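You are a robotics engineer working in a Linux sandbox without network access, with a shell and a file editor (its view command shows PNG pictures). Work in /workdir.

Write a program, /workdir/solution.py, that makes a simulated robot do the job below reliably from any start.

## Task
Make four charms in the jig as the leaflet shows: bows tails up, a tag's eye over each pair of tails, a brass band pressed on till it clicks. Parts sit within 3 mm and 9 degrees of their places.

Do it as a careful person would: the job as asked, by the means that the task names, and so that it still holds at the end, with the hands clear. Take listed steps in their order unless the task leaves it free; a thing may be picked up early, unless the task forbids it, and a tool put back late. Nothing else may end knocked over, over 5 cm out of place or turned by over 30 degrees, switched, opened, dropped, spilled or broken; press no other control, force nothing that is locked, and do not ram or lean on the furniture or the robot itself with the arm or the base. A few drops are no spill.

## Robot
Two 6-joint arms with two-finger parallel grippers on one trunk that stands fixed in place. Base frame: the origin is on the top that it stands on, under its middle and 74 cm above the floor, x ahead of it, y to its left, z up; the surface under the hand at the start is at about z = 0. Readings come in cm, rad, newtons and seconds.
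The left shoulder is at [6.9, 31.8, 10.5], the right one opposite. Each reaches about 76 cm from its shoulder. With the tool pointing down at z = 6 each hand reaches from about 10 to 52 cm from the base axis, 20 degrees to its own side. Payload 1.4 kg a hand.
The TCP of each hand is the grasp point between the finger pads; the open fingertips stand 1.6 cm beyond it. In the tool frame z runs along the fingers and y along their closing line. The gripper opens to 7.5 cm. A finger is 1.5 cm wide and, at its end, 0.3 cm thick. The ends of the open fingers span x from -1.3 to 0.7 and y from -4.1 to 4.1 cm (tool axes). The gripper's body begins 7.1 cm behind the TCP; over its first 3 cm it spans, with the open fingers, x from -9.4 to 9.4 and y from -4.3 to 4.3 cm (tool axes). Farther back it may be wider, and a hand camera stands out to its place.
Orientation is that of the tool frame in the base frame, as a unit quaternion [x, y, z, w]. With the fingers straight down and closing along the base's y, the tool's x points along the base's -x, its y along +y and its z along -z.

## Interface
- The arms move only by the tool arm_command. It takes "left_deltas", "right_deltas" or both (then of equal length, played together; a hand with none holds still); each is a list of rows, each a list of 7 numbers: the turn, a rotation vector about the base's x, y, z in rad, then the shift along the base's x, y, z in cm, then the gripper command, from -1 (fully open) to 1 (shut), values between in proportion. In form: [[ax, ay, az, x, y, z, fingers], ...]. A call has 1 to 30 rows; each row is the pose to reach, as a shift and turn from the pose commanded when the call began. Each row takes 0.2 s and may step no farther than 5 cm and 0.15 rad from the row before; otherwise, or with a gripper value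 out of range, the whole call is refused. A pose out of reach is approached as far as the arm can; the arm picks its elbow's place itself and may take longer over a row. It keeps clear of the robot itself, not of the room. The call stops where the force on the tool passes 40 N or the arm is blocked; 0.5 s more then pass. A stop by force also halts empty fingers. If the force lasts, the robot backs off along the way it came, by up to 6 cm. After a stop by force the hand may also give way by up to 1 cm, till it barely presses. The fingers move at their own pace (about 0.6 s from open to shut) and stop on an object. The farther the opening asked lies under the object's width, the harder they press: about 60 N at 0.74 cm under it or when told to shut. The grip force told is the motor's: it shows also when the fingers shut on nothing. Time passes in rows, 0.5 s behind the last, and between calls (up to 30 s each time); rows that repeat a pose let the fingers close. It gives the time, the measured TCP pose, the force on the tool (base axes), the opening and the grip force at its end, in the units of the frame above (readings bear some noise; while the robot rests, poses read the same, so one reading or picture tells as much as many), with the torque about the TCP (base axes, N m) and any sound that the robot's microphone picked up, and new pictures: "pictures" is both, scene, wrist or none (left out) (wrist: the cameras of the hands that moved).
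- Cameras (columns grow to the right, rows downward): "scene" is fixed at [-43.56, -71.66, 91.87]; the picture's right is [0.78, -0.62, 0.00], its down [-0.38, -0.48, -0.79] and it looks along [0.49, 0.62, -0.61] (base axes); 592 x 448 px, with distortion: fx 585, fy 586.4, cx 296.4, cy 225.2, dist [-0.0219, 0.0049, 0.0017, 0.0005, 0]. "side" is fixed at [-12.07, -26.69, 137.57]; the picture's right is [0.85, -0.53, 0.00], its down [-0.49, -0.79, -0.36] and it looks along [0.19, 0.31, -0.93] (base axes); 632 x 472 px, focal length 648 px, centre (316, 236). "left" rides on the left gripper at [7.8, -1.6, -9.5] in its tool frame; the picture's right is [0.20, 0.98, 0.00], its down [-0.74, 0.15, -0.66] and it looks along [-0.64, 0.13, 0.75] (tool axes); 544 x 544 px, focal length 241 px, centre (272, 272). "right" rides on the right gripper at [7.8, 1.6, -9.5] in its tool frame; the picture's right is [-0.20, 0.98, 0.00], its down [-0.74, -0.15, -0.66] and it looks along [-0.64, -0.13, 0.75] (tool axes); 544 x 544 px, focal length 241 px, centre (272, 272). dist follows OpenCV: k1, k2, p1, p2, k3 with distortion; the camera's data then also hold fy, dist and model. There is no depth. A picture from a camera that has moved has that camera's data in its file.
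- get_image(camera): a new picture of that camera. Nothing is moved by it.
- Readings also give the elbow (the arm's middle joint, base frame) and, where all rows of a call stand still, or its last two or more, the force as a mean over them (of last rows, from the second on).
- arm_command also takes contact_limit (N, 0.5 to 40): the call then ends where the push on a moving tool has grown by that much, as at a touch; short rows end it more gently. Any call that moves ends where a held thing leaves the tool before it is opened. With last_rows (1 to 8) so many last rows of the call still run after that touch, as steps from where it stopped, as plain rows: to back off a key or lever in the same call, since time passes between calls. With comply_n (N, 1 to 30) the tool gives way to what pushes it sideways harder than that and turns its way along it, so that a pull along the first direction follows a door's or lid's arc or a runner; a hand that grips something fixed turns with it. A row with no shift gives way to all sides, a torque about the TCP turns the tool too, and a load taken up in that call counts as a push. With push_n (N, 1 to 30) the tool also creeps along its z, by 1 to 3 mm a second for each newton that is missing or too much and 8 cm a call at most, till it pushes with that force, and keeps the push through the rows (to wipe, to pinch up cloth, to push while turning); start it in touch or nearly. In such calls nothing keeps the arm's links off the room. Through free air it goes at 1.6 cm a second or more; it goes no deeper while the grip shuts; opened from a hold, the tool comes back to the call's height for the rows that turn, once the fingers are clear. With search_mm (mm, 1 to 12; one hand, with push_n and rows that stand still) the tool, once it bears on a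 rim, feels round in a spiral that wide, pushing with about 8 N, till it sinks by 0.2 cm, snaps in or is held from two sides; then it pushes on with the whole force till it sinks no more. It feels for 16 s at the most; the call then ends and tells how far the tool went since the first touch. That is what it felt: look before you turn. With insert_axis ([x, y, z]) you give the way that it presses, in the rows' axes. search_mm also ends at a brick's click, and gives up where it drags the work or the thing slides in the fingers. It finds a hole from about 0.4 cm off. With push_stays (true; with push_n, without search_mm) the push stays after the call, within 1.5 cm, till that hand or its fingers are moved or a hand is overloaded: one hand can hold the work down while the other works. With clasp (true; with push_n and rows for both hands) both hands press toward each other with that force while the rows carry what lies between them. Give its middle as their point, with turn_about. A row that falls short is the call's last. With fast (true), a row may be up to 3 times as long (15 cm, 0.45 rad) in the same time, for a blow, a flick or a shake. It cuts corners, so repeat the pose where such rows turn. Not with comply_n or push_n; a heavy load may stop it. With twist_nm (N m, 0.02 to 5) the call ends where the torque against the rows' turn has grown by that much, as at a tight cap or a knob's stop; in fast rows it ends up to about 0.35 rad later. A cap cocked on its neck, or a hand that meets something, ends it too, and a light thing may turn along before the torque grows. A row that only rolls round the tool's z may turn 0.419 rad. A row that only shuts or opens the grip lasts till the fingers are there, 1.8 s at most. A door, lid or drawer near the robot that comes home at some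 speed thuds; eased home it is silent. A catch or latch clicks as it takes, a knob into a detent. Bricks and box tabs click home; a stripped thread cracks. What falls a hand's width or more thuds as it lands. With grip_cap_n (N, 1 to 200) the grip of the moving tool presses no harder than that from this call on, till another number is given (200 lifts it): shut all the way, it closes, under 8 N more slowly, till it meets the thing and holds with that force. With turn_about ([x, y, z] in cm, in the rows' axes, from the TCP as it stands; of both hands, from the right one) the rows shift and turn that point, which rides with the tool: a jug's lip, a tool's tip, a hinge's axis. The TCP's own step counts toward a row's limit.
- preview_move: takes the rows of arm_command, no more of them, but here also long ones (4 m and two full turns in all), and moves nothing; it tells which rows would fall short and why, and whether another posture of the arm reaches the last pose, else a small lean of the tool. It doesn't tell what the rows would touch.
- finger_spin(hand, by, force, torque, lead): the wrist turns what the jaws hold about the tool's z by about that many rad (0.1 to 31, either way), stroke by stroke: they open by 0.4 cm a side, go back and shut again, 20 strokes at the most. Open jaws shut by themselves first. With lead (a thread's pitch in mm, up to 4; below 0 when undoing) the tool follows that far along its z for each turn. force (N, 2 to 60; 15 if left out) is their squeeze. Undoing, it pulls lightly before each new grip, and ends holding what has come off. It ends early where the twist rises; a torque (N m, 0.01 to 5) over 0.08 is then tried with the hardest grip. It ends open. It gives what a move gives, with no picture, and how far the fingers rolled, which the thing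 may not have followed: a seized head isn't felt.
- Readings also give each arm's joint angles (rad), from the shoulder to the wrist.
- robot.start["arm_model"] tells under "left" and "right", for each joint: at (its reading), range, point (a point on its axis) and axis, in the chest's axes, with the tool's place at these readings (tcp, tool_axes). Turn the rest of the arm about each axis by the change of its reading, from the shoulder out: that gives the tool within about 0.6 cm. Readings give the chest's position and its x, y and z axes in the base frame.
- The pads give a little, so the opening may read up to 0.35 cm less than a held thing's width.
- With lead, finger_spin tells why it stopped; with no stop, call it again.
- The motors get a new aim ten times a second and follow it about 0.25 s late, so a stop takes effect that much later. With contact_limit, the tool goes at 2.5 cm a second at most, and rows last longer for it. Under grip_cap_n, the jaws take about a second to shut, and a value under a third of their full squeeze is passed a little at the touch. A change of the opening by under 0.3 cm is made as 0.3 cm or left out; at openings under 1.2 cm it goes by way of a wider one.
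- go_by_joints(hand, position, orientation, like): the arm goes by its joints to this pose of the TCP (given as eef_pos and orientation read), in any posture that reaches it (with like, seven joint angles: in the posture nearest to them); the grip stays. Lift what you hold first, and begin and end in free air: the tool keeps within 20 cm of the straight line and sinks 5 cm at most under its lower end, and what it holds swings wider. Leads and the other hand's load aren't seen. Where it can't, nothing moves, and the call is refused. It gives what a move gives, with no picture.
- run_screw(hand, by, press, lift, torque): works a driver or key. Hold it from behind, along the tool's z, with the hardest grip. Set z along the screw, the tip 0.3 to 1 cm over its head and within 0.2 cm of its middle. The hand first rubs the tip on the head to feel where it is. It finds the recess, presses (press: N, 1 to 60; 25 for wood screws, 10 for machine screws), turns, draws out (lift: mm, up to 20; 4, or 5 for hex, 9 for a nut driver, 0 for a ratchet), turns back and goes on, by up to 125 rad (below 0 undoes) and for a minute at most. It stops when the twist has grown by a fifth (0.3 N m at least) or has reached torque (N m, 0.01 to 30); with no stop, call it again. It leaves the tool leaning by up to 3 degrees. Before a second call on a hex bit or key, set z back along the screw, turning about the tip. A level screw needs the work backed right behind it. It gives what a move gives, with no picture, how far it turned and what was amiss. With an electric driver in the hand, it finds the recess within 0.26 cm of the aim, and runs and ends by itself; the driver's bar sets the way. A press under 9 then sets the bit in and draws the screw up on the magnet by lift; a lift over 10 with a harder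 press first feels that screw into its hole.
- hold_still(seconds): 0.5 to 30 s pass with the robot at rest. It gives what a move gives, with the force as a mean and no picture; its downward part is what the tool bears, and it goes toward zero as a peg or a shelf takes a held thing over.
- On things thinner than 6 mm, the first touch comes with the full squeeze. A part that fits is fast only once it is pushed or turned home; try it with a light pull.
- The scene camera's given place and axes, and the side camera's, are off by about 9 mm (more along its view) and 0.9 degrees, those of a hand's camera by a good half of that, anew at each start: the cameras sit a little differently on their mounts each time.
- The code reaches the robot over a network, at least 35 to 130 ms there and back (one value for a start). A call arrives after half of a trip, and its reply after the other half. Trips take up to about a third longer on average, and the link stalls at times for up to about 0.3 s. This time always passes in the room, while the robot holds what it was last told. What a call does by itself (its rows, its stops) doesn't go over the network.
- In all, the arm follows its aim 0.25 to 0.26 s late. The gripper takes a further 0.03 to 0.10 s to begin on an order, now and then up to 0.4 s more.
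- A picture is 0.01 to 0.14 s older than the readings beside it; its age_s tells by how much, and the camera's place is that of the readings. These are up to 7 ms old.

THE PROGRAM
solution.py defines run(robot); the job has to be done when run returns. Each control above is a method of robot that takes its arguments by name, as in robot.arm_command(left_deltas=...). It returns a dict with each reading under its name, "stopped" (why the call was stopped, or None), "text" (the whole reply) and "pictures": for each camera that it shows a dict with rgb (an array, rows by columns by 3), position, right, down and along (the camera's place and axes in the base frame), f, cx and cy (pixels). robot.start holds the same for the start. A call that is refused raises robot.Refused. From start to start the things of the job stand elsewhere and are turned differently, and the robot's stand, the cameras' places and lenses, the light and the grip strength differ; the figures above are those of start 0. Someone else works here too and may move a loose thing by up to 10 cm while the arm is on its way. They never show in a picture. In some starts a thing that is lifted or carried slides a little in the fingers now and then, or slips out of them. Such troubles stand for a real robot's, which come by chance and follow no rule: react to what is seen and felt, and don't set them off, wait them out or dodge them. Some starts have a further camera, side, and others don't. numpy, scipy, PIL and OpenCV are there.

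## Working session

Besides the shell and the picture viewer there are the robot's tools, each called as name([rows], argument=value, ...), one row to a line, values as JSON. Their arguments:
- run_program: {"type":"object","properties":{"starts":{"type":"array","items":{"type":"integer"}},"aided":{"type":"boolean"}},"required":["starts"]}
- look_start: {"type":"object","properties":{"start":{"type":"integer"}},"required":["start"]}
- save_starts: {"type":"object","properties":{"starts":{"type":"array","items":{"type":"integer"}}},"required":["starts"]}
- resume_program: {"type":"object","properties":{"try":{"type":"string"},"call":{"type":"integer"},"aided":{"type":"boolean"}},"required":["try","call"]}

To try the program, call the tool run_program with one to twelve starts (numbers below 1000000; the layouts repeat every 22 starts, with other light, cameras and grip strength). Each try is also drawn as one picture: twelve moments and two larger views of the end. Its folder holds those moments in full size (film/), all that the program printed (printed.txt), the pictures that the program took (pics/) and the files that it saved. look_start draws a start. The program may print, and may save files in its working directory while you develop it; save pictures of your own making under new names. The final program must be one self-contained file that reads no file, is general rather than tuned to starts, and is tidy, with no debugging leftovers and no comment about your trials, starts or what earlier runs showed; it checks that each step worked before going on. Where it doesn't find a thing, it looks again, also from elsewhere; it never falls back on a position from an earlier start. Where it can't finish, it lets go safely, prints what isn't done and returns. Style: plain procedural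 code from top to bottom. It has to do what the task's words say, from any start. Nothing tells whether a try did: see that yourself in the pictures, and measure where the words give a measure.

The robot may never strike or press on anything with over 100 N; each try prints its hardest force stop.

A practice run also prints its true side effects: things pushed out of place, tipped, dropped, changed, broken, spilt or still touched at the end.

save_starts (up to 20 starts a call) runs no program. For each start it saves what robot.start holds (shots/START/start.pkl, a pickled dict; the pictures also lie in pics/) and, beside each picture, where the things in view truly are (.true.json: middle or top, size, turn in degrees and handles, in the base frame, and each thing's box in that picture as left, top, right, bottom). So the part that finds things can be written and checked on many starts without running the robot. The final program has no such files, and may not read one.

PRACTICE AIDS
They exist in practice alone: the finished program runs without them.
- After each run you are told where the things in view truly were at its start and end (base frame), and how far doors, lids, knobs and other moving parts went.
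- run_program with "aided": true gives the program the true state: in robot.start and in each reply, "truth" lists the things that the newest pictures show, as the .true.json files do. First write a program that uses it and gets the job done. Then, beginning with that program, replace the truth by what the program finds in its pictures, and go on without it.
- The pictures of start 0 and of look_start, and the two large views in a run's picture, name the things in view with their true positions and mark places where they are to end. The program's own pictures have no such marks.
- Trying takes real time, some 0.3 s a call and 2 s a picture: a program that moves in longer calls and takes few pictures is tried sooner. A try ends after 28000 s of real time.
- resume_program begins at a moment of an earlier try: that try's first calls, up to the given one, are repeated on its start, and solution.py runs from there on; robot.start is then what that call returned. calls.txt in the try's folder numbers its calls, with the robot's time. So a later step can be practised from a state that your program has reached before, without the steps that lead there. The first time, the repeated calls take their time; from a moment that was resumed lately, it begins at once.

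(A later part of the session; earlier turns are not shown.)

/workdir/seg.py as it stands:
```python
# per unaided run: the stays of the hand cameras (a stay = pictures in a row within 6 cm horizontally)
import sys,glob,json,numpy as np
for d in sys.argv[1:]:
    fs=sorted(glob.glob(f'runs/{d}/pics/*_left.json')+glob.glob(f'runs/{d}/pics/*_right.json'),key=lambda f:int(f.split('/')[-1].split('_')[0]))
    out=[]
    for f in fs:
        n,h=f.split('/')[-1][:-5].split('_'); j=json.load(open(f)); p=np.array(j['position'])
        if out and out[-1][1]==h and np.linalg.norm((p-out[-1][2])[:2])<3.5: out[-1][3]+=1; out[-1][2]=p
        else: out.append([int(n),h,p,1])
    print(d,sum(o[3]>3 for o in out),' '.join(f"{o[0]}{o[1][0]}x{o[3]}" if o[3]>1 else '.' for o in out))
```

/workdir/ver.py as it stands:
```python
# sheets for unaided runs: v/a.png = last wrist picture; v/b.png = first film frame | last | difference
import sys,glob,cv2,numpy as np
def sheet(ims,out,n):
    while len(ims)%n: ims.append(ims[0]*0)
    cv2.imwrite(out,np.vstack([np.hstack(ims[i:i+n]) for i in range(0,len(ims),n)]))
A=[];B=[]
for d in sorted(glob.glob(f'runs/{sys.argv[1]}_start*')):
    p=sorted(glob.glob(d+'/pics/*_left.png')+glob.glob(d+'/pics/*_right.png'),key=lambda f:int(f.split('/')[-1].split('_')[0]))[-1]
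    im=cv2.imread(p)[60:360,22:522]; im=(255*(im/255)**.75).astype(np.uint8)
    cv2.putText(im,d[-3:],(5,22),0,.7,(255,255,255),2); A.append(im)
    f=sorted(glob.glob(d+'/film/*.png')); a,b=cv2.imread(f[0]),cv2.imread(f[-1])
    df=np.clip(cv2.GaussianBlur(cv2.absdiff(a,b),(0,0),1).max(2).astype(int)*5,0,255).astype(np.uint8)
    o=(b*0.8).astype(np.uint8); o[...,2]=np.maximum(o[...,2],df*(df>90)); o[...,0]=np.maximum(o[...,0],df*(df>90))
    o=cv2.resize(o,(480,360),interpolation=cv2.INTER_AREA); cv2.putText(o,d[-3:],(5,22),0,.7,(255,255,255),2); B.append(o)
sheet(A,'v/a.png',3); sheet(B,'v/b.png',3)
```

run_program(starts=[170,171,172,173,174,175,176,177,178,179,180,181])

```text
start 170: the program ran to its end; ended at 499 s after 345 calls; force stops 0; side effects: none; picture: runs/037_start170/film.png
truly, at the start (base frame, cm): stiff-tailed bow middle [12.4, 19.6, 2.8], turned -127.0 degrees; blank tag middle [19.1, -39.7, 2.0], turned -7.0 degrees; stiff-tailed bow middle [8.1, 13.8, 2.8], turned -127.0 degrees; blank tag middle [18.6, -44.1, 2.0], turned -7.0 degrees; stiff-tailed bow middle [17.5, 15.7, 2.8], turned -127.0 degrees; blank tag middle [18.0, -48.4, 2.0], turned -7.0 degrees; stiff-tailed bow middle [13.2, 10.0, 2.8], turned -127.0 degrees; blank tag middle [17.5, -52.8, 2.0], turned -7.0 degrees; brass crimp band middle [28.6, -18.8, 1.3], turned -165.0 degrees; brass crimp band middle [33.8, -42.8, 0.5], turned 34.0 degrees; brass crimp band middle [34.6, -50.5, 0.5], turned -27.0 degrees; brass crimp band middle [34.7, -23.3, 0.5], turned 178.0 degrees; leaflet middle [52.2, -26.8, 13.3], turned -99.0 degrees; red cord cone middle [63.6, 27.0, 8.4], turned -90.0 degrees; tag rest middle [21.3, -46.6, 0.9], turned -97.0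 degrees; bow holder middle [12.8, 14.8, 0.8], turned -127.0 degrees
truly, at the end (base frame, cm): stiff-tailed bow middle [26.9, -11.7, 2.8], turned -90.0 degrees; blank tag middle [25.0, -24.9, 2.8], turned 0.0 degrees; stiff-tailed bow middle [26.9, -24.9, 2.8], turned -90.0 degrees; blank tag middle [25.1, -18.3, 2.8], turned 0.0 degrees; stiff-tailed bow middle [26.9, -5.0, 2.8], turned -90.0 degrees; blank tag middle [25.1, -11.7, 2.8], turned -1.0 degrees; stiff-tailed bow middle [26.9, -18.3, 2.8], turned -90.0 degrees; blank tag middle [25.1, -5.0, 2.8], turned 1.0 degrees; brass crimp band middle [26.9, -24.9, 3.5], turned 98.0 degrees; brass crimp band middle [26.9, -11.7, 3.5], turned -71.0 degrees; brass crimp band middle [26.9, -18.3, 3.5], turned 63.0 degrees; brass crimp band middle [26.9, -5.0, 3.5], turned 18.0 degrees; tag rest middle [21.3, -46.6, 0.9], turned -97.0 degrees; bow holder middle [12.8, 14.7, 0.8], turned -127.0 degrees; red cord cone middle [63.6, 27.0, 8.4], turned -90.0 degrees

start 171: the program ran to its end; ended at 441 s after 301 calls; force stops 0; side effects: none; picture: runs/037_start171/film.png
truly, at the start (base frame, cm): stiff-tailed bow middle [15.8, 50.7, 2.8], turned -121.0 degrees; blank tag middle [23.6, -6.9, 2.0], turned 0.0 degrees; stiff-tailed bow middle [12.1, 44.6, 2.8], turned -121.0 degrees; blank tag middle [23.6, -11.3, 2.0], turned 0.0 degrees; stiff-tailed bow middle [21.3, 47.5, 2.8], turned -121.0 degrees; blank tag middle [23.6, -15.7, 2.0], turned 0.0 degrees; stiff-tailed bow middle [17.6, 41.3, 2.8], turned -121.0 degrees; blank tag middle [23.6, -20.1, 2.0], turned 0.0 degrees; brass crimp band middle [28.7, -0.7, 0.5], turned -35.0 degrees; brass crimp band middle [13.6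, -21.0, 0.5], turned -34.0 degrees; brass crimp band middle [32.4, -8.4, 1.3], turned -92.0 degrees; brass crimp band middle [16.8, -11.1, 0.5], turned -162.0 degrees; bow holder middle [16.7, 46.0, 0.8], turned -121.0 degrees; tag rest middle [26.6, -13.5, 0.9], turned -90.0 degrees; box of crimp bands middle [63.6, -29.0, 4.0], turned -96.0 degrees; leaflet middle [49.6, 12.7, 13.3], turned -80.0 degrees
truly, at the end (base frame, cm): stiff-tailed bow middle [26.9, 5.2, 2.8], turned 90.0 degrees; blank tag middle [25.0, 24.8, 2.8], turned 0.0 degrees; stiff-tailed bow middle [26.9, 18.3, 2.8], turned 90.0 degrees; blank tag middle [25.0, 18.3, 2.8], turned 1.0 degrees; stiff-tailed bow middle [26.9, 11.7, 2.8], turned -90.0 degrees; blank tag middle [25.0, 5.1, 2.8], turned 1.0 degrees; stiff-tailed bow middle [26.9, 24.8, 2.8], turned -90.0 degrees; blank tag middle [25.0, 11.7, 2.8], turned 0.0 degrees; brass crimp band middle [26.9, 24.8, 3.5], turned 42.0 degrees; brass crimp band middle [26.9, 5.2, 3.5], turned -63.0 degrees; brass crimp band middle [26.9, 11.7, 3.5], turned -151.0 degrees; brass crimp band middle [26.9, 18.3, 3.5], turned -57.0 degrees; bow holder middle [16.7, 46.0, 0.8], turned -121.0 degrees; tag rest middle [26.6, -13.5, 0.9], turned -90.0 degrees; dish middle [27.1, -86.0, 1.3], turned 0.0 degrees

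start 172: the program ran to its end; ended at 444 s after 298 calls; force stops 0; side effects: none; picture: runs/037_start172/film.png
truly, at the start (base frame, cm): stiff-tailed bow middle [19.8, 36.3, 2.8], turned -107.0 degrees; blank tag middle [34.2, -18.1, 2.0], turned -16.0 degrees; stiff-tailed bow middle [17.7, 29.4, 2.8], turned -107.0 degrees; blank tag middle [33.0, -22.3, 2.0], turned -16.0 degrees; stiff-tailed bow middle [25.9, 34.4, 2.8], turned -107.0 degrees; blank tag middle [31.8, -26.5, 2.0], turned -16.0 degrees; stiff-tailed bow middle [23.8, 27.5, 2.8], turned -107.0 degrees; blank tag middle [30.6, -30.8, 2.0], turned -16.0 degrees; brass crimp band middle [30.0, -12.4, 0.5], turned 81.0 degrees; brass crimp band middle [25.9, -9.2, 1.3], turned 10.0 degrees; brass crimp band middle [16.2, 11.2, 0.5], turned 9.0 degrees; brass crimp band middle [17.6, -21.2, 0.5], turned 174.0 degrees; tag rest middle [35.3, -25.2, 0.9], turned -106.0 degrees; leaflet middle [49.9, 12.3, 13.3], turned -107.0 degrees; bow holder middle [21.8, 31.9, 0.8], turned -107.0 degrees; box of crimp bands middle [63.6, -39.0, 4.0], turned -96.0 degrees
truly, at the end (base frame, cm): stiff-tailed bow middle [26.9, 1.8, 2.8], turned -90.0 degrees; blank tag middle [25.0, -4.9, 2.8], turned 0.0 degrees; stiff-tailed bow middle [26.9, -4.9, 2.8], turned -90.0 degrees; blank tag middle [25.1, 1.7, 2.8], turned 1.0 degrees; stiff-tailed bow middle [26.9, 14.9, 2.8], turned -90.0 degrees; blank tag middle [25.0, 8.3, 2.8], turned 0.0 degrees; stiff-tailed bow middle [26.9, 8.2, 2.8], turned -90.0 degrees; blank tag middle [25.1, 14.9, 2.8], turned 0.0 degrees; brass crimp band middle [26.9, 1.8, 3.5], turned 37.0 degrees; brass crimp band middle [26.9, 14.9, 3.5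], turned -81.0 degrees; brass crimp band middle [26.9, 8.2, 3.5], turned 50.0 degrees; brass crimp band middle [26.9, -4.9, 3.5], turned -171.0 degrees; bow holder middle [21.8, 31.9, 0.8], turned -107.0 degrees; tag rest middle [35.3, -25.2, 0.9], turned -106.0 degrees

start 173: the program ran to its end; ended at 396 s after 290 calls; force stops 0; side effects: none; picture: runs/037_start173/film.png
truly, at the start (base frame, cm): stiff-tailed bow middle [17.8, 44.1, 2.8], turned -80.0 degrees; blank tag middle [28.6, -10.3, 2.0], turned 6.0 degrees; stiff-tailed bow middle [19.1, 37.0, 2.8], turned -80.0 degrees; blank tag middle [29.1, -14.7, 2.0], turned 6.0 degrees; stiff-tailed bow middle [24.1, 45.2, 2.8], turned -80.0 degrees; blank tag middle [29.6, -19.1, 2.0], turned 6.0 degrees; stiff-tailed bow middle [25.4, 38.1, 2.8], turned -80.0 degrees; blank tag middle [30.0, -23.5, 2.0], turned 6.0 degrees; brass crimp band middle [8.6, -11.1, 0.5], turned 46.0 degrees; brass crimp band middle [25.3, 11.0, 1.3], turned -69.0 degrees; brass crimp band middle [32.7, -4.5, 0.5], turned -102.0 degrees; brass crimp band middle [24.2, 7.8, 1.3], turned 162.0 degrees; leaflet middle [49.4, 26.8, 13.3], turned -86.0 degrees; tag rest middle [32.3, -16.6, 0.9], turned -84.0 degrees; box of crimp bands middle [63.6, -29.0, 4.0], turned -96.0 degrees; bow holder middle [21.6, 41.1, 0.8], turned -80.0 degrees
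truly, at the end (base frame, cm): stiff-tailed bow middle [26.9, 11.6, 2.8], turned -90.0 degrees; blank tag middle [25.0, 24.8, 2.8], turned 0.0 degrees; stiff-tailed bow middle [26.9, 5.0, 2.8], turned -90.0 degrees; blank tag middle [25.0, 18.3, 2.8], turned -1.0 degrees; stiff-tailed bow middle [26.9, 18.2, 2.8], turned -90.0 degrees; blank tag middle [25.1, 5.1, 2.8], turned -1.0 degrees; stiff-tailed bow middle [26.9, 24.8, 2.8], turned -90.0 degrees; blank tag middle [25.1, 11.7, 2.8], turned -1.0 degrees; brass crimp band middle [26.9, 5.0, 3.5], turned 50.0 degrees; brass crimp band middle [26.9, 24.8, 3.5], turned -68.0 degrees; brass crimp band middle [26.9, 11.6, 3.5], turned -12.0 degrees; brass crimp band middle [26.9, 18.2, 3.5], turned 143.0 degrees; bow holder middle [21.6, 41.0, 0.8], turned -80.0 degrees; tag rest middle [32.3, -16.6, 0.9], turned -84.0 degrees; leaflet middle [49.4, 26.8, 13.3], turned -86.0 degrees; dish middle [27.1, -86.0, 1.3], turned 0.0 degrees

start 174: the program ran to its end; ended at 371 s after 269 calls; force stops 0; side effects: none; picture: runs/037_start174/film.png
truly, at the start (base frame, cm): stiff-tailed bow middle [14.0, 46.1, 2.8], turned -56.0 degrees; blank tag middle [19.5, -5.7, 2.0], turned -13.0 degrees; stiff-tailed bow middle [18.0, 40.1, 2.8], turned -56.0 degrees; blank tag middle [18.5, -10.0, 2.0], turned -13.0 degrees; stiff-tailed bow middle [19.3, 49.7, 2.8], turned -56.0 degrees; blank tag middle [17.5, -14.2, 2.0], turned -13.0 degrees; stiff-tailed bow middle [23.3, 43.7, 2.8], turned -56.0 degrees; blank tag middle [16.5, -18.5, 2.0], turned -13.0 degrees; brass crimp band middle [40.6, 8.1, 0.5], turned 35.0 degrees; brass crimp band middle [35.2, -13.7, 0.5], turned -104.0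 degrees; brass crimp band middle [30.7, -32.7, 0.5], turned -2.0 degrees; brass crimp band middle [12.5, 15.9, 0.5], turned -166.0 degrees; box of crimp bands middle [63.6, -29.0, 4.0], turned -96.0 degrees; tag rest middle [20.9, -12.8, 0.9], turned -103.0 degrees; bow holder middle [18.6, 44.9, 0.8], turned -56.0 degrees; leaflet middle [54.4, 5.2, 13.3], turned -91.0 degrees
truly, at the end (base frame, cm): stiff-tailed bow middle [26.9, 11.7, 2.8], turned -90.0 degrees; blank tag middle [25.1, 24.9, 2.8], turned 0.0 degrees; stiff-tailed bow middle [26.9, 5.1, 2.8], turned -90.0 degrees; blank tag middle [25.1, 18.2, 2.8], turned 0.0 degrees; stiff-tailed bow middle [26.9, 18.2, 2.8], turned -90.0 degrees; blank tag middle [25.0, 11.7, 2.8], turned 1.0 degrees; stiff-tailed bow middle [26.9, 24.9, 2.8], turned -90.0 degrees; blank tag middle [25.0, 5.0, 2.8], turned 1.0 degrees; brass crimp band middle [26.9, 24.9, 3.5], turned 95.0 degrees; brass crimp band middle [26.9, 18.2, 3.5], turned -60.0 degrees; brass crimp band middle [26.9, 11.7, 3.5], turned -49.0 degrees; brass crimp band middle [26.9, 5.1, 3.5], turned -152.0 degrees; bow holder middle [18.6, 44.9, 0.8], turned -56.0 degrees; tag rest middle [20.9, -12.8, 0.9], turned -103.0 degrees; tape measure middle [13.6, -87.2, 0.9], turned -90.0 degrees; dish middle [27.1, -86.0, 1.3], turned 0.0 degrees

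start 175: the program ran to its end; ended at 465 s after 308 calls; force stops 0; side effects: none; picture: runs/037_start175/film.png
truly, at the start (base frame, cm): stiff-tailed bow middle [12.5, 48.0, 2.8], turned -66.0 degrees; blank tag middle [26.7, -10.5, 2.0], turned 13.0 degrees; stiff-tailed bow middle [15.4, 41.5, 2.8], turned -66.0 degrees; blank tag middle [27.7, -14.8, 2.0], turned 13.0 degrees; stiff-tailed bow middle [18.3, 50.6, 2.8], turned -66.0 degrees; blank tag middle [28.7, -19.1, 2.0], turned 13.0 degrees; stiff-tailed bow middle [21.3, 44.1, 2.8], turned -66.0 degrees; blank tag middle [29.8, -23.4, 2.0], turned 13.0 degrees; brass crimp band middle [19.6, 12.3, 0.6], turned 92.0 degrees; brass crimp band middle [12.5, 21.2, 0.5], turned 179.0 degrees; brass crimp band middle [13.9, 11.1, 0.5], turned -69.0 degrees; brass crimp band middle [15.6, -24.7, 0.5], turned 139.0 degrees; leaflet middle [46.4, 22.6, 13.3], turned -89.0 degrees; tag rest middle [31.1, -16.2, 0.9], turned -77.0 degrees; bow holder middle [16.9, 46.0, 0.8], turned -66.0 degrees; box of crimp bands middle [63.6, -29.0, 4.0], turned -96.0 degrees
truly, at the end (base frame, cm): stiff-tailed bow middle [26.9, 11.7, 2.8], turned -90.0 degrees; blank tag middle [25.0, 24.9, 2.8], turned 0.0 degrees; stiff-tailed bow middle [26.9, 5.0, 2.8], turned -90.0 degrees; blank tag middle [24.9, 18.4, 2.8], turned 0.0 degrees; stiff-tailed bow middle [26.9, 18.4, 2.8], turned -90.0 degrees; blank tag middle [25.0, 5.1, 2.8], turned -1.0 degrees; stiff-tailed bow middle [26.9, 24.9, 2.8], turned -90.0 degrees; blank tag middle [25.0, 11.7, 2.8], turned 0.0 degrees; brass crimp band middle [26.9, 24.9, 3.5], turned 37.0 degrees; brass crimp band middle [26.9, 5.0, 3.5], turned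 -180.0 degrees; brass crimp band middle [26.9, 18.4, 3.5], turned -8.0 degrees; brass crimp band middle [26.9, 11.7, 3.5], turned 110.0 degrees; bow holder middle [16.9, 46.0, 0.8], turned -66.0 degrees; tag rest middle [31.1, -16.2, 0.9], turned -77.0 degrees; leaflet middle [46.4, 22.6, 13.3], turned -89.0 degrees; tape measure middle [13.6, -87.2, 0.9], turned -90.0 degrees

start 176: the program ran to its end; ended at 392 s after 283 calls; force stops 0; side effects: none; picture: runs/037_start176/film.png
truly, at the start (base frame, cm): stiff-tailed bow middle [15.5, 41.3, 2.8], turned -50.0 degrees; blank tag middle [17.6, -4.5, 2.0], turned -32.0 degrees; stiff-tailed bow middle [20.0, 35.8, 2.8], turned -50.0 degrees; blank tag middle [15.3, -8.3, 2.0], turned -32.0 degrees; stiff-tailed bow middle [20.4, 45.4, 2.8], turned -50.0 degrees; blank tag middle [12.9, -12.0, 2.0], turned -32.0 degrees; stiff-tailed bow middle [25.0, 39.9, 2.8], turned -50.0 degrees; blank tag middle [10.6, -15.7, 2.0], turned -32.0 degrees; brass crimp band middle [33.8, -7.3, 0.5], turned 39.0 degrees; brass crimp band middle [26.2, -7.4, 1.3], turned -97.0 degrees; brass crimp band middle [39.4, 14.2, 0.5], turned 19.0 degrees; brass crimp band middle [37.3, 3.7, 0.5], turned 178.0 degrees; bow holder middle [20.2, 40.6, 0.8], turned -50.0 degrees; box of crimp bands middle [63.6, -29.0, 4.0], turned -96.0 degrees; tag rest middle [16.7, -11.7, 0.9], turned -122.0 degrees
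truly, at the end (base frame, cm): stiff-tailed bow middle [26.9, 5.1, 2.8], turned -90.0 degrees; blank tag middle [25.1, 24.8, 2.8], turned -1.0 degrees; stiff-tailed bow middle [26.9, 11.7, 2.8], turned -90.0 degrees; blank tag middle [25.0, 18.3, 2.8], turned 0.0 degrees; stiff-tailed bow middle [26.9, 24.9, 2.8], turned -90.0 degrees; blank tag middle [25.0, 11.7, 2.8], turned 1.0 degrees; stiff-tailed bow middle [26.9, 18.2, 2.8], turned -90.0 degrees; blank tag middle [25.0, 5.1, 2.8], turned 0.0 degrees; brass crimp band middle [26.9, 18.2, 3.5], turned -22.0 degrees; brass crimp band middle [26.9, 5.1, 3.5], turned -158.0 degrees; brass crimp band middle [26.9, 24.9, 3.5], turned 50.0 degrees; brass crimp band middle [26.9, 11.7, 3.5], turned -7.0 degrees; bow holder middle [20.2, 40.6, 0.8], turned -50.0 degrees; tag rest middle [16.7, -11.7, 0.9], turned -122.0 degrees; dish middle [27.1, -86.0, 1.3], turned 0.0 degrees

start 177: the program ran to its end; ended at 386 s after 281 calls; force stops 0; side effects: none; picture: runs/037_start177/film.png
truly, at the start (base frame, cm): stiff-tailed bow middle [13.5, 44.7, 2.8], turned -74.0 degrees; blank tag middle [19.8, -11.0, 2.0], turned 17.0 degrees; stiff-tailed bow middle [15.4, 37.8, 2.8], turned -74.0 degrees; blank tag middle [21.1, -15.2, 2.0], turned 17.0 degrees; stiff-tailed bow middle [19.6, 46.5, 2.8], turned -74.0 degrees; blank tag middle [22.5, -19.4, 2.0], turned 17.0 degrees; stiff-tailed bow middle [21.6, 39.5, 2.8], turned -74.0 degrees; blank tag middle [23.8, -23.6, 2.0], turned 17.0 degrees; brass crimp band middle [39.2, -9.4, 0.5], turned -51.0 degrees; brass crimp band middle [34.7, 10.6, 0.5], turned 48.0 degrees; brass crimp band middle [33.3, 15.7, 0.5], turned -9.0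 degrees; leaflet middle [52.3, 21.0, 13.3], turned -84.0 degrees; tag rest middle [24.7, -16.4, 0.9], turned -73.0 degrees; box of crimp bands middle [63.6, -29.0, 4.0], turned -96.0 degrees; bow holder middle [17.5, 42.1, 0.8], turned -74.0 degrees; red cord cone middle [63.6, 57.0, 8.4], turned -90.0 degrees
truly, at the end (base frame, cm): stiff-tailed bow middle [26.9, 11.8, 2.8], turned -90.0 degrees; blank tag middle [25.0, 24.9, 2.8], turned 0.0 degrees; stiff-tailed bow middle [26.9, 5.0, 2.8], turned -90.0 degrees; blank tag middle [25.1, 18.3, 2.8], turned -1.0 degrees; stiff-tailed bow middle [26.9, 18.3, 2.8], turned -90.0 degrees; blank tag middle [25.0, 11.8, 2.8], turned 0.0 degrees; stiff-tailed bow middle [26.9, 24.9, 2.8], turned -90.0 degrees; blank tag middle [25.0, 5.1, 2.8], turned -1.0 degrees; brass crimp band middle [26.9, 5.0, 3.5], turned -48.0 degrees; brass crimp band middle [26.9, 11.8, 3.5], turned -106.0 degrees; brass crimp band middle [26.9, 18.3, 3.5], turned 55.0 degrees; brass crimp band middle [26.9, 24.9, 3.5], turned 5.0 degrees; bow holder middle [17.5, 42.1, 0.8], turned -74.0 degrees; tag rest middle [24.7, -16.4, 0.9], turned -73.0 degrees; tape measure middle [13.6, -87.2, 0.9], turned -90.0 degrees; dish middle [27.1, -86.0, 1.3], turned 0.0 degrees

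start 178: the program ran to its end; ended at 353 s after 264 calls; force stops 0; side effects: none; picture: runs/037_start178/film.png
truly, at the start (base frame, cm): stiff-tailed bow middle [29.5, 57.1, 2.8], turned -78.0 degrees; blank tag middle [30.2, 10.1, 2.0], turned 2.0 degrees; stiff-tailed bow middle [31.0, 50.0, 2.8], turned -78.0 degrees; blank tag middle [30.4, 5.7, 2.0], turned 2.0 degrees; stiff-tailed bow middle [35.7, 58.4, 2.8], turned -78.0 degrees; blank tag middle [30.6, 1.3, 2.0], turned 2.0 degrees; stiff-tailed bow middle [37.2, 51.4, 2.8], turned -78.0 degrees; blank tag middle [30.7, -3.1, 2.0], turned 2.0 degrees; brass crimp band middle [15.9, 21.1, 1.3], turned -2.0 degrees; brass crimp band middle [27.6, 38.3, 0.5], turned 91.0 degrees; brass crimp band middle [26.8, 22.4, 0.5], turned -112.0 degrees; brass crimp band middle [30.0, 24.7, 0.5], turned 18.0 degrees; leaflet middle [52.2, 30.2, 13.3], turned -90.0 degrees; box of crimp bands middle [58.6, -19.0, 4.0], turned -96.0 degrees; bow holder middle [33.3, 54.2, 0.8], turned -78.0 degrees; tag rest middle [33.5, 3.6, 0.9], turned -88.0 degrees
truly, at the end (base frame, cm): stiff-tailed bow middle [21.9, 28.2, 2.8], turned -90.0 degrees; blank tag middle [20.1, 34.9, 2.8], turned 0.0 degrees; stiff-tailed bow middle [21.9, 34.9, 2.8], turned -90.0 degrees; blank tag middle [20.0, 28.2, 2.8], turned 0.0 degrees; stiff-tailed bow middle [21.9, 15.0, 2.8], turned -90.0 degrees; blank tag middle [20.0, 21.7, 2.8], turned -1.0 degrees; stiff-tailed bow middle [21.9, 21.7, 2.8], turned -90.0 degrees; blank tag middle [20.1, 15.0, 2.8], turned 0.0 degrees; brass crimp band middle [21.9, 15.0, 3.5], turned 116.0 degrees; brass crimp band middle [21.9, 21.7, 3.5], turned 57.0 degrees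; brass crimp band middle [21.9, 28.2, 3.5], turned -84.0 degrees; brass crimp band middle [21.9, 34.9, 3.5], turned 10.0 degrees; bow holder middle [33.3, 54.2, 0.8], turned -78.0 degrees; dish middle [22.1, -76.0, 1.3], turned 0.0 degrees; tape measure middle [8.6, -77.2, 0.9], turned -90.0 degrees; leaflet middle [52.2, 30.2, 13.3], turned -90.0 degrees

start 179: the program ran to its end; ended at 467 s after 302 calls; force stops 0; side effects: none; picture: runs/037_start179/film.png
truly, at the start (base frame, cm): stiff-tailed bow middle [13.7, 6.8, 2.8], turned -122.0 degrees; blank tag middle [17.1, -37.3, 2.0], turned 0.0 degrees; stiff-tailed bow middle [9.8, 0.7, 2.8], turned -122.0 degrees; blank tag middle [17.2, -41.7, 2.0], turned 0.0 degrees; stiff-tailed bow middle [19.1, 3.4, 2.8], turned -122.0 degrees; blank tag middle [17.2, -46.1, 2.0], turned 0.0 degrees; stiff-tailed bow middle [15.2, -2.7, 2.8], turned -122.0 degrees; blank tag middle [17.2, -50.5, 2.0], turned 0.0 degrees; brass crimp band middle [33.5, -54.0, 0.5], turned -3.0 degrees; brass crimp band middle [33.7, -43.6, 0.5], turned -175.0 degrees; tag rest middle [20.2, -43.8, 0.9], turned -90.0 degrees; red cord cone middle [63.6, 27.0, 8.4], turned -90.0 degrees; bow holder middle [14.5, 2.0, 0.8], turned -122.0 degrees; leaflet middle [49.7, -9.2, 13.3], turned -102.0 degrees
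truly, at the end (base frame, cm): stiff-tailed bow middle [26.9, -5.0, 2.8], turned 90.0 degrees; blank tag middle [25.1, -24.9, 2.8], turned 0.0 degrees; stiff-tailed bow middle [26.9, -24.9, 2.8], turned -90.0 degrees; blank tag middle [25.1, -5.1, 2.8], turned 0.0 degrees; stiff-tailed bow middle [26.9, -18.3, 2.8], turned 90.0 degrees; blank tag middle [25.0, -11.7, 2.8], turned -1.0 degrees; stiff-tailed bow middle [26.9, -11.6, 2.8], turned 90.0 degrees; blank tag middle [25.1, -18.2, 2.8], turned 0.0 degrees; brass crimp band middle [26.9, -24.9, 3.5], turned 41.0 degrees; brass crimp band middle [26.9, -11.6, 3.5], turned -139.0 degrees; tag rest middle [20.2, -43.8, 0.9], turned -90.0 degrees; bow holder middle [14.5, 2.0, 0.8], turned -122.0 degrees; red cord cone middle [63.6, 27.0, 8.4], turned -90.0 degrees

start 180: the program ran to its end; ended at 377 s after 284 calls; force stops 0; side effects: none; picture: runs/037_start180/film.png
truly, at the start (base frame, cm): stiff-tailed bow middle [27.0, 17.6, 2.8], turned -82.0 degrees; blank tag middle [22.1, -40.2, 2.0], turned -12.0 degrees; stiff-tailed bow middle [28.1, 10.5, 2.8], turned -82.0 degrees; blank tag middle [21.1, -44.5, 2.0], turned -12.0 degrees; stiff-tailed bow middle [33.4, 18.5, 2.8], turned -82.0 degrees; blank tag middle [20.2, -48.8, 2.0], turned -12.0 degrees; stiff-tailed bow middle [34.4, 11.4, 2.8], turned -82.0 degrees; blank tag middle [19.2, -53.1, 2.0], turned -12.0 degrees; brass crimp band middle [36.7, -22.6, 0.5], turned -96.0 degrees; brass crimp band middle [31.8, -25.1, 0.5], turned -37.0 degrees; brass crimp band middle [28.6, -33.3, 0.5], turned 101.0 degrees; brass crimp band middle [31.6, -21.0, 0.5], turned 78.0 degrees; bow holder middle [30.7, 14.5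, 0.8], turned -82.0 degrees; red cord cone middle [63.6, 27.0, 8.4], turned -90.0 degrees; tag rest middle [23.6, -47.3, 0.9], turned -102.0 degrees; leaflet middle [53.9, -4.0, 13.3], turned -76.0 degrees
truly, at the end (base frame, cm): stiff-tailed bow middle [26.9, -5.1, 2.8], turned -90.0 degrees; blank tag middle [25.1, -5.1, 2.8], turned 0.0 degrees; stiff-tailed bow middle [26.9, -11.7, 2.8], turned -90.0 degrees; blank tag middle [25.1, -11.7, 2.8], turned 0.0 degrees; stiff-tailed bow middle [26.9, -24.9, 2.8], turned -90.0 degrees; blank tag middle [25.1, -18.3, 2.8], turned -1.0 degrees; stiff-tailed bow middle [26.9, -18.3, 2.8], turned -90.0 degrees; blank tag middle [25.0, -24.9, 2.8], turned 0.0 degrees; brass crimp band middle [26.9, -18.3, 3.5], turned -97.0 degrees; brass crimp band middle [26.9, -5.1, 3.5], turned -38.0 degrees; brass crimp band middle [26.9, -24.9, 3.5], turned 129.0 degrees; brass crimp band middle [26.9, -11.7, 3.5], turned 81.0 degrees; tag rest middle [23.6, -47.3, 0.9], turned -102.0 degrees; bow holder middle [30.7, 14.5, 0.8], turned -82.0 degrees; red cord cone middle [63.6, 27.0, 8.4], turned -90.0 degrees

start 181: the program ran to its end; ended at 415 s after 286 calls; force stops 0; side effects: none; picture: runs/037_start181/film.png
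truly, at the start (base frame, cm): stiff-tailed bow middle [24.5, 36.1, 2.8], turned -65.0 degrees; blank tag middle [22.7, -18.8, 2.0], turned -21.0 degrees; stiff-tailed bow middle [27.5, 29.6, 2.8], turned -65.0 degrees; blank tag middle [21.1, -22.9, 2.0], turned -21.0 degrees; stiff-tailed bow middle [30.3, 38.8, 2.8], turned -65.0 degrees; blank tag middle [19.6, -27.0, 2.0], turned -21.0 degrees; stiff-tailed bow middle [33.3, 32.2, 2.8], turned -65.0 degrees; blank tag middle [18.0, -31.1, 2.0], turned -21.0 degrees; brass crimp band middle [33.1, -5.0, 0.5], turned 41.0 degrees; brass crimp band middle [51.5, -23.9, 0.5], turned 145.0 degrees; brass crimp band middle [36.9, -24.6, 0.5], turned 9.0 degrees; brass crimp band middle [34.3, 10.1, 0.5], turned -177.0 degrees; bow holder middle [28.9, 34.2, 0.8], turned -65.0 degrees; tag rest middle [23.2, -26.0, 0.9], turned -111.0 degrees; leaflet middle [52.3, 6.4, 13.3], turned -98.0 degrees; box of crimp bands middle [63.6, -39.0, 4.0], turned -96.0 degrees
truly, at the end (base frame, cm): stiff-tailed bow middle [26.9, 8.2, 2.8], turned -90.0 degrees; blank tag middle [25.0, 1.7, 2.8], turned -1.0 degrees; stiff-tailed bow middle [26.9, -4.8, 2.8], turned -90.0 degrees; blank tag middle [25.0, 14.9, 2.8], turned 0.0 degrees; stiff-tailed bow middle [26.9, 14.9, 2.8], turned -90.0 degrees; blank tag middle [25.0, 8.3, 2.8], turned -1.0 degrees; stiff-tailed bow middle [26.9, 1.7, 2.8], turned -90.0 degrees; blank tag middle [25.0, -4.9, 2.8], turned 1.0 degrees; brass crimp band middle [26.9, 8.2, 3.5], turned 160.0 degrees; brass crimp band middle [26.9, -4.8, 3.5], turned 172.0 degrees; brass crimp band middle [26.9, 1.7, 3.5], turned 7.0 degrees; brass crimp band middle [26.9, 14.9, 3.5], turned -169.0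 degrees; bow holder middle [28.9, 34.2, 0.8], turned -65.0 degrees; tag rest middle [23.2, -26.0, 0.9], turned -111.0 degrees
```

```bash
cd /workdir; cat runs/037_*/printed.txt | head; python3 ver.py 037 | tail -15 | cut -c1-200; python3 seg.py $(cd runs; ls -d 037_*) | cut -c1-200 | head -30
```

```text
037_start170 28 . . . . . . . . . . 10rx2 13rx12 29rx2 31rx2 34rx2 36rx2 41lx2 44lx2 48rx13 . . . . . . . . . . . 83rx7 91rx6 . 100rx2 102rx2 105rx2 107rx2 111lx2 113lx2 115lx7 123lx13 139rx7 147rx13 
037_start171 26 . . . . . . . . . . 11rx2 14lx2 17lx7 26lx6 33lx7 42lx11 55lx7 64lx11 77lx7 86lx10 107lx7 115lx12 129lx7 137lx10 148lx7 156lx11 168lx8 177lx13 193rx9 202rx23 227rx8 236rx16 255lx8 263l
037_start172 25 . . . . . . . . . . 10rx2 13lx2 16lx17 39lx7 48lx9 61rx10 73rx16 94lx9 105lx12 125lx9 135lx9 145lx8 154lx11 167lx7 174lx11 188rx7 195rx13 209rx8 218rx12 231rx8 240rx11 253lx7 261lx11 2
037_start173 28 . . . . . . . . . . 10rx2 13lx2 16lx7 25lx6 32lx7 41lx6 48lx7 57lx11 70lx7 79lx12 93lx8 103lx11 120lx7 128lx9 138lx7 146lx12 160lx7 168lx10 179lx7 187lx13 202rx7 210rx16 227rx9 237rx13
037_start174 24 . . . . . . . . . . 10rx2 13lx9 25lx11 38lx8 48lx11 61lx7 70lx11 90lx7 99lx10 110lx7 119lx9 129lx7 137lx12 151lx9 161lx12 174lx8 183lx11 196rx9 206rx13 222lx11 234lx11 252rx7 260rx9 28
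037_start175 26 . . . . . . . . . . 10rx2 14lx2 16lx3 20lx7 29lx7 38lx7 47lx12 61lx7 70lx14 87lx7 96lx11 116lx7 124lx11 137lx7 145lx12 158lx7 166lx12 180lx9 190lx13 205rx9 215rx12 228rx7 236rx14 252lx
037_start176 24 . . . . . . . . . . 11rx2 14lx9 26lx11 39lx9 50lx11 63lx9 74lx11 97lx7 105lx9 116lx7 124lx10 136lx7 144lx9 154lx8 163lx13 177lx7 185lx16 204rx7 212rx16 231lx3 234lx7 242lx10 261lx10 27
037_start177 24 . . . . . . . . . . 10rx2 13lx2 16lx9 27lx12 41lx7 50lx13 66lx8 76lx10 95lx8 105lx10 116lx8 126lx11 138lx7 146lx11 159lx7 167lx13 183rx7 190rx13 205rx8 213rx11 227lx7 234lx11 256rx7 26
037_start178 25 . . . . . . . . . . 10rx2 13lx2 16lx13 33lx7 41lx9 52lx7 61lx12 75lx7 84lx10 102lx7 111lx10 122lx7 130lx10 142lx8 151lx13 165lx9 175lx11 187lx7 195lx11 207lx7 215lx13 229lx7 237lx9 251
037_start179 26 . . . . . . . . . . 11rx2 14rx7 23rx10 35rx8 45rx11 59rx8 69rx16 101rx10 113rx7 121rx9 132rx8 141rx9 151rx9 161rx14 176rx8 185rx13 199rx9 209rx11 221rx10 232rx2 235rx2 238rx2 240rx2 24
037_start180 24 . . . . . . . . . . 10rx2 13lx7 22lx13 39rx9 50rx11 63rx8 73rx9 90rx7 99rx20 122rx9 132rx9 143rx11 155rx10 166rx9 176rx13 191rx7 198rx13 213rx9 222rx13 236rx9 246rx10 266rx9 275rx12 29
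037_start181 24 . . . . . . . . . . 11rx2 15lx2 17lx7 26lx12 42rx7 50rx11 66lx10 78lx9 97lx7 106lx13 121lx8 130lx11 142lx8 151lx10 164rx7 172rx14 187rx7 195rx13 209rx7 217rx11 230lx9 240lx13 266rx7 27
```

View /workdir/v/a.png

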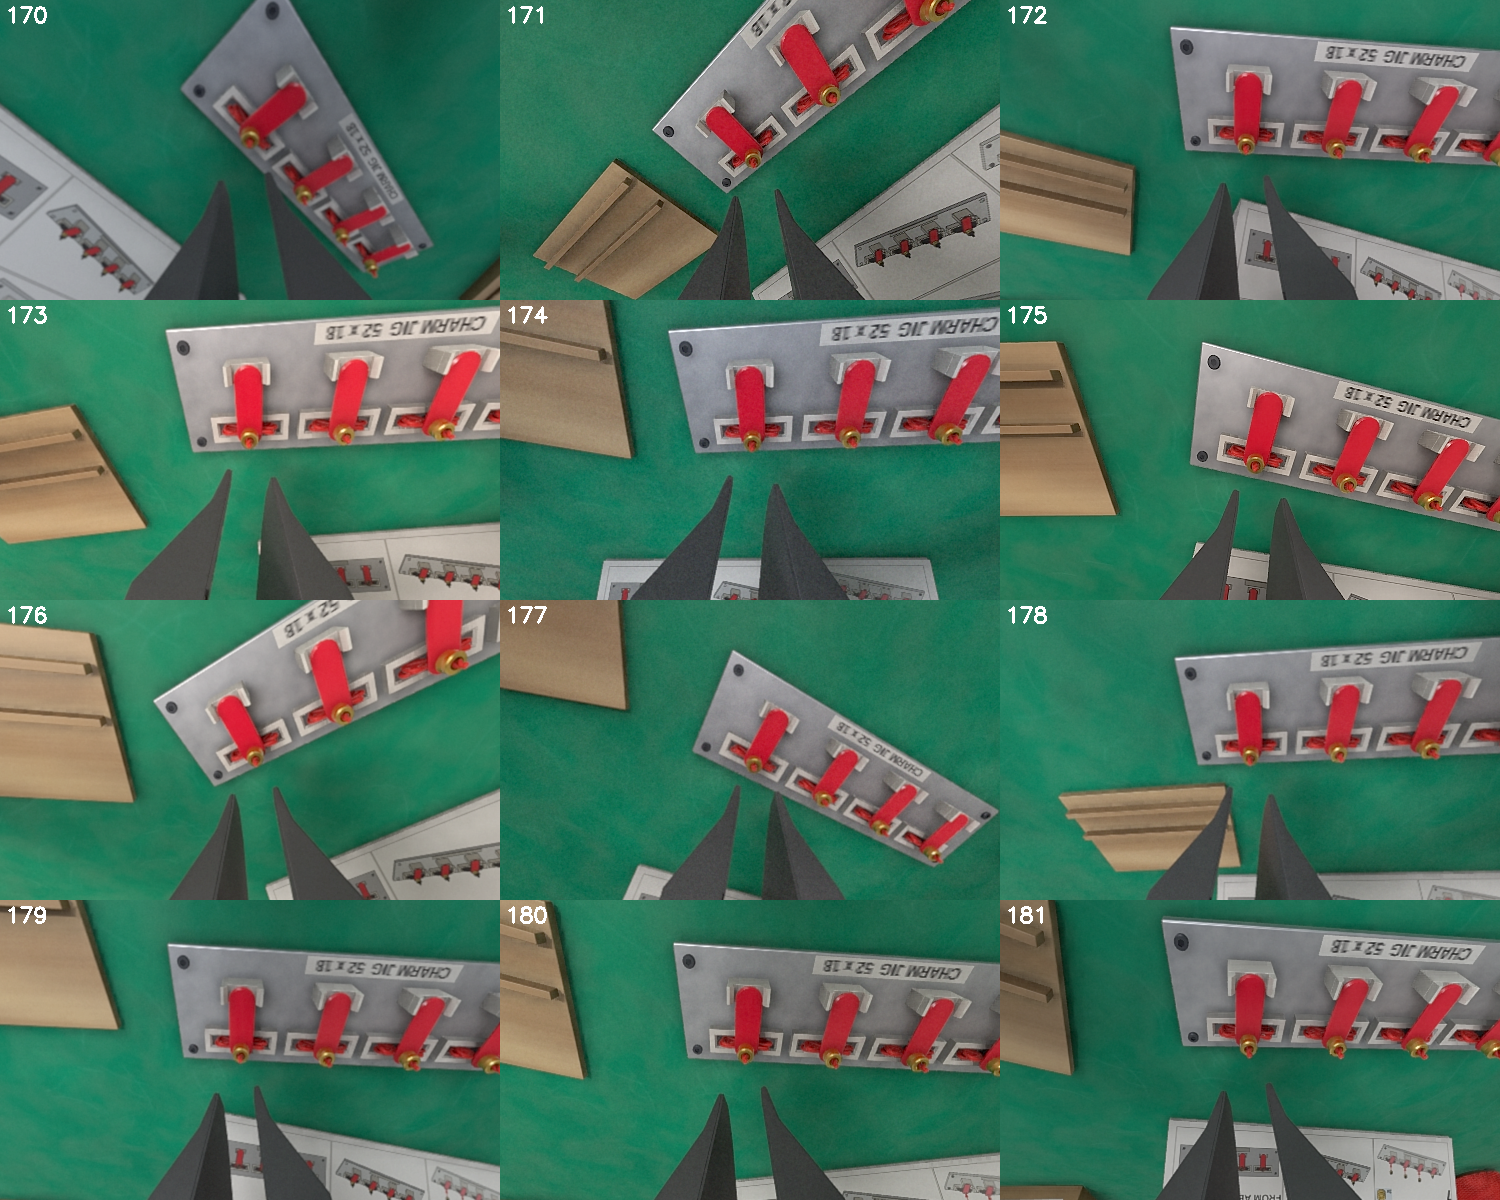

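View /workdir/v/b.png

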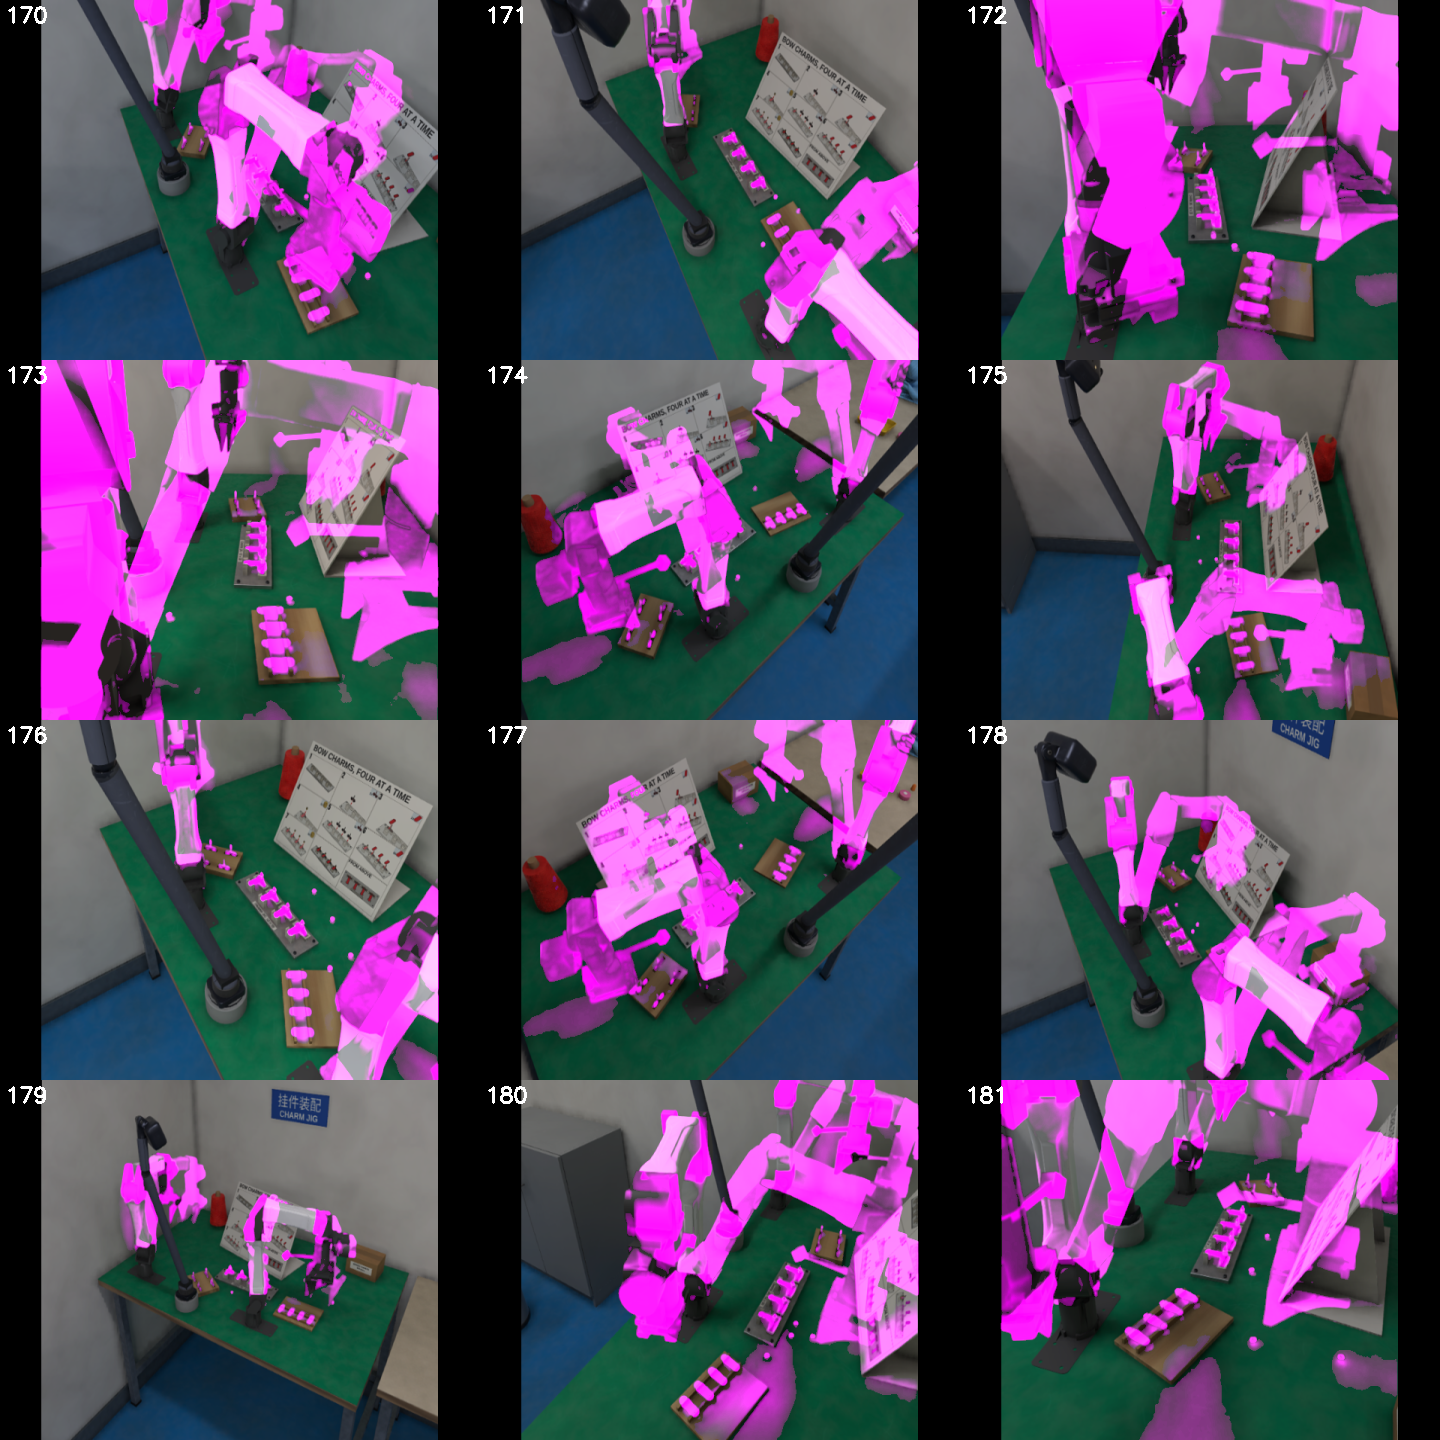

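```bash
cd /workdir && cat seg.py | head -20; cat ps.py; python3 seg.py 037_start170 037_start179 037_start171 037_start173 037_start175 037_start172 037_start178| sed 's/\. //g' | cut -c1-520; ls runs/037_start181/film | head -20; python3 - <<'EOF'
import cv2,glob,numpy as np
f=sorted(glob.glob('/workdir/runs/037_start181/film/*'))
a,b=cv2.imread(f[0]),cv2.imread(f[-1]); print(f[0],f[-1],a.shape,b.shape)
cv2.imwrite('/workdir/v/a.png',np.hstack([a,b]) if a.shape==b.shape else a)
EOF
```

```text
# per unaided run: the stays of the hand cameras (a stay = pictures in a row within 6 cm horizontally)
import sys,glob,json,numpy as np
for d in sys.argv[1:]:
    fs=sorted(glob.glob(f'runs/{d}/pics/*_left.json')+glob.glob(f'runs/{d}/pics/*_right.json'),key=lambda f:int(f.split('/')[-1].split('_')[0]))
    out=[]
    for f in fs:
        n,h=f.split('/')[-1][:-5].split('_'); j=json.load(open(f)); p=np.array(j['position'])
        if out and out[-1][1]==h and np.linalg.norm((p-out[-1][2])[:2])<3.5: out[-1][3]+=1; out[-1][2]=p
        else: out.append([int(n),h,p,1])
    print(d,sum(o[3]>3 for o in out),' '.join(f"{o[0]}{o[1][0]}x{o[3]}" if o[3]>1 else '.' for o in out))
import sys,glob,cv2,numpy as np
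d=sys.argv[1]; ks=eval(sys.argv[2]); ims=[]
for k in ks:
    for f in glob.glob(f'runs/{d}/pics/{k:03d}_*.png'):
        im=cv2.imread(f)[40:400,72:472]; im=cv2.resize((255*(im/255)**.75).astype(np.uint8),(360,324),interpolation=cv2.INTER_AREA)
        cv2.putText(im,f.split('/')[-1][:-4],(5,22),0,.6,(255,255,255),2); ims.append(im)
while len(ims)%4: ims.append(ims[0]*0)
cv2.imwrite(sys.argv[3],np.vstack([np.hstack(ims[i:i+4]) for i in range(0,len(ims),4)]))
037_start170 28 10rx2 13rx12 29rx2 31rx2 34rx2 36rx2 41lx2 44lx2 48rx13 83rx7 91rx6 100rx2 102rx2 105rx2 107rx2 111lx2 113lx2 115lx7 123lx13 139rx7 147rx13 162rx7 170rx11 191lx7 199lx9 210rx7 218rx12 230rx8 239rx10 250rx7 257rx11 269rx7 276rx13 290rx8 299rx13 312rx7 320rx9 336rx7 343rx10 359rx9 369rx12
037_start179 26 11rx2 14rx7 23rx10 35rx8 45rx11 59rx8 69rx16 101rx10 113rx7 121rx9 132rx8 141rx9 151rx9 161rx14 176rx8 185rx13 199rx9 209rx11 221rx10 232rx2 235rx2 238rx2 240rx2 242rx2 246lx2 249lx2 252rx7 260rx9 278rx3 281rx7 289rx9 305rx7 312rx7 320rx7 327rx10
037_start171 26 11rx2 14lx2 17lx7 26lx6 33lx7 42lx11 55lx7 64lx11 77lx7 86lx10 107lx7 115lx12 129lx7 137lx10 148lx7 156lx11 168lx8 177lx13 193rx9 202rx23 227rx8 236rx16 255lx8 263lx12 286lx8 295lx9 312rx7 319rx11
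037_start173 28 10rx2 13lx2 16lx7 25lx6 32lx7 41lx6 48lx7 57lx11 70lx7 79lx12 93lx8 103lx11 120lx7 128lx9 138lx7 146lx12 160lx7 168lx10 179lx7 187lx13 202rx7 210rx16 227rx9 237rx13 252lx7 260lx9 276lx8 285lx9 302lx9 311lx10
037_start175 26 10rx2 14lx2 16lx3 20lx7 29lx7 38lx7 47lx12 61lx7 70lx14 87lx7 96lx11 116lx7 124lx11 137lx7 145lx12 158lx7 166lx12 180lx9 190lx13 205rx9 215rx12 228rx7 236rx14 252lx7 260lx11 282rx7 289rx14 318lx7 325lx12
037_start172 25 10rx2 13lx2 16lx17 39lx7 48lx9 61rx10 73rx16 94lx9 105lx12 125lx9 135lx9 145lx8 154lx11 167lx7 174lx11 188rx7 195rx13 209rx8 218rx12 231rx8 240rx11 253lx7 261lx11 282rx7 290rx9 311rx8 320rx12
037_start178 25 10rx2 13lx2 16lx13 33lx7 41lx9 52lx7 61lx12 75lx7 84lx10 102lx7 111lx10 122lx7 130lx10 142lx8 151lx13 165lx9 175lx11 187lx7 195lx11 207lx7 215lx13 229lx7 237lx9 251lx7 258lx11 275lx7 283lx10
00_0s.png
01_24s.png
02_48s.png
03_68s.png
04_95s.png
05_119s.png
06_150s.png
07_189s.png
08_233s.png
09_274s.png
10_343s.png
11_415s.png
/workdir/runs/037_start181/film/00_0s.png /workdir/runs/037_start181/film/11_415s.png (400, 640, 3) (400, 640, 3)
```

View /workdir/v/a.png

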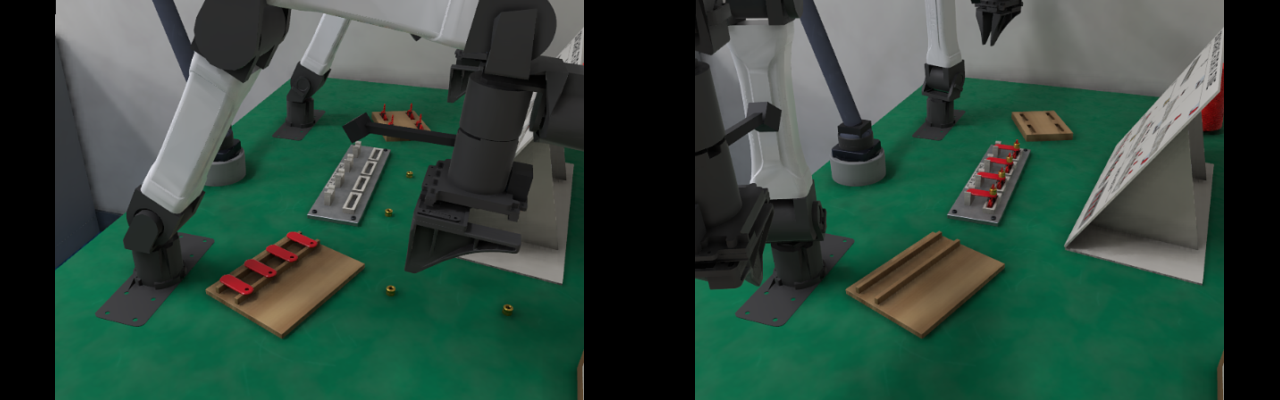

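```bash
cd /workdir && python3 ps.py 037_start170 "[13,15,17,19,20,21,22,23,24,48,52,55,57,58,59,60]" v/a.png; python3 ps.py 037_start179 "[221,224,226,227,228,229,230,278,279,280,281,287]" v/b.png
```

```text
(no output)
```

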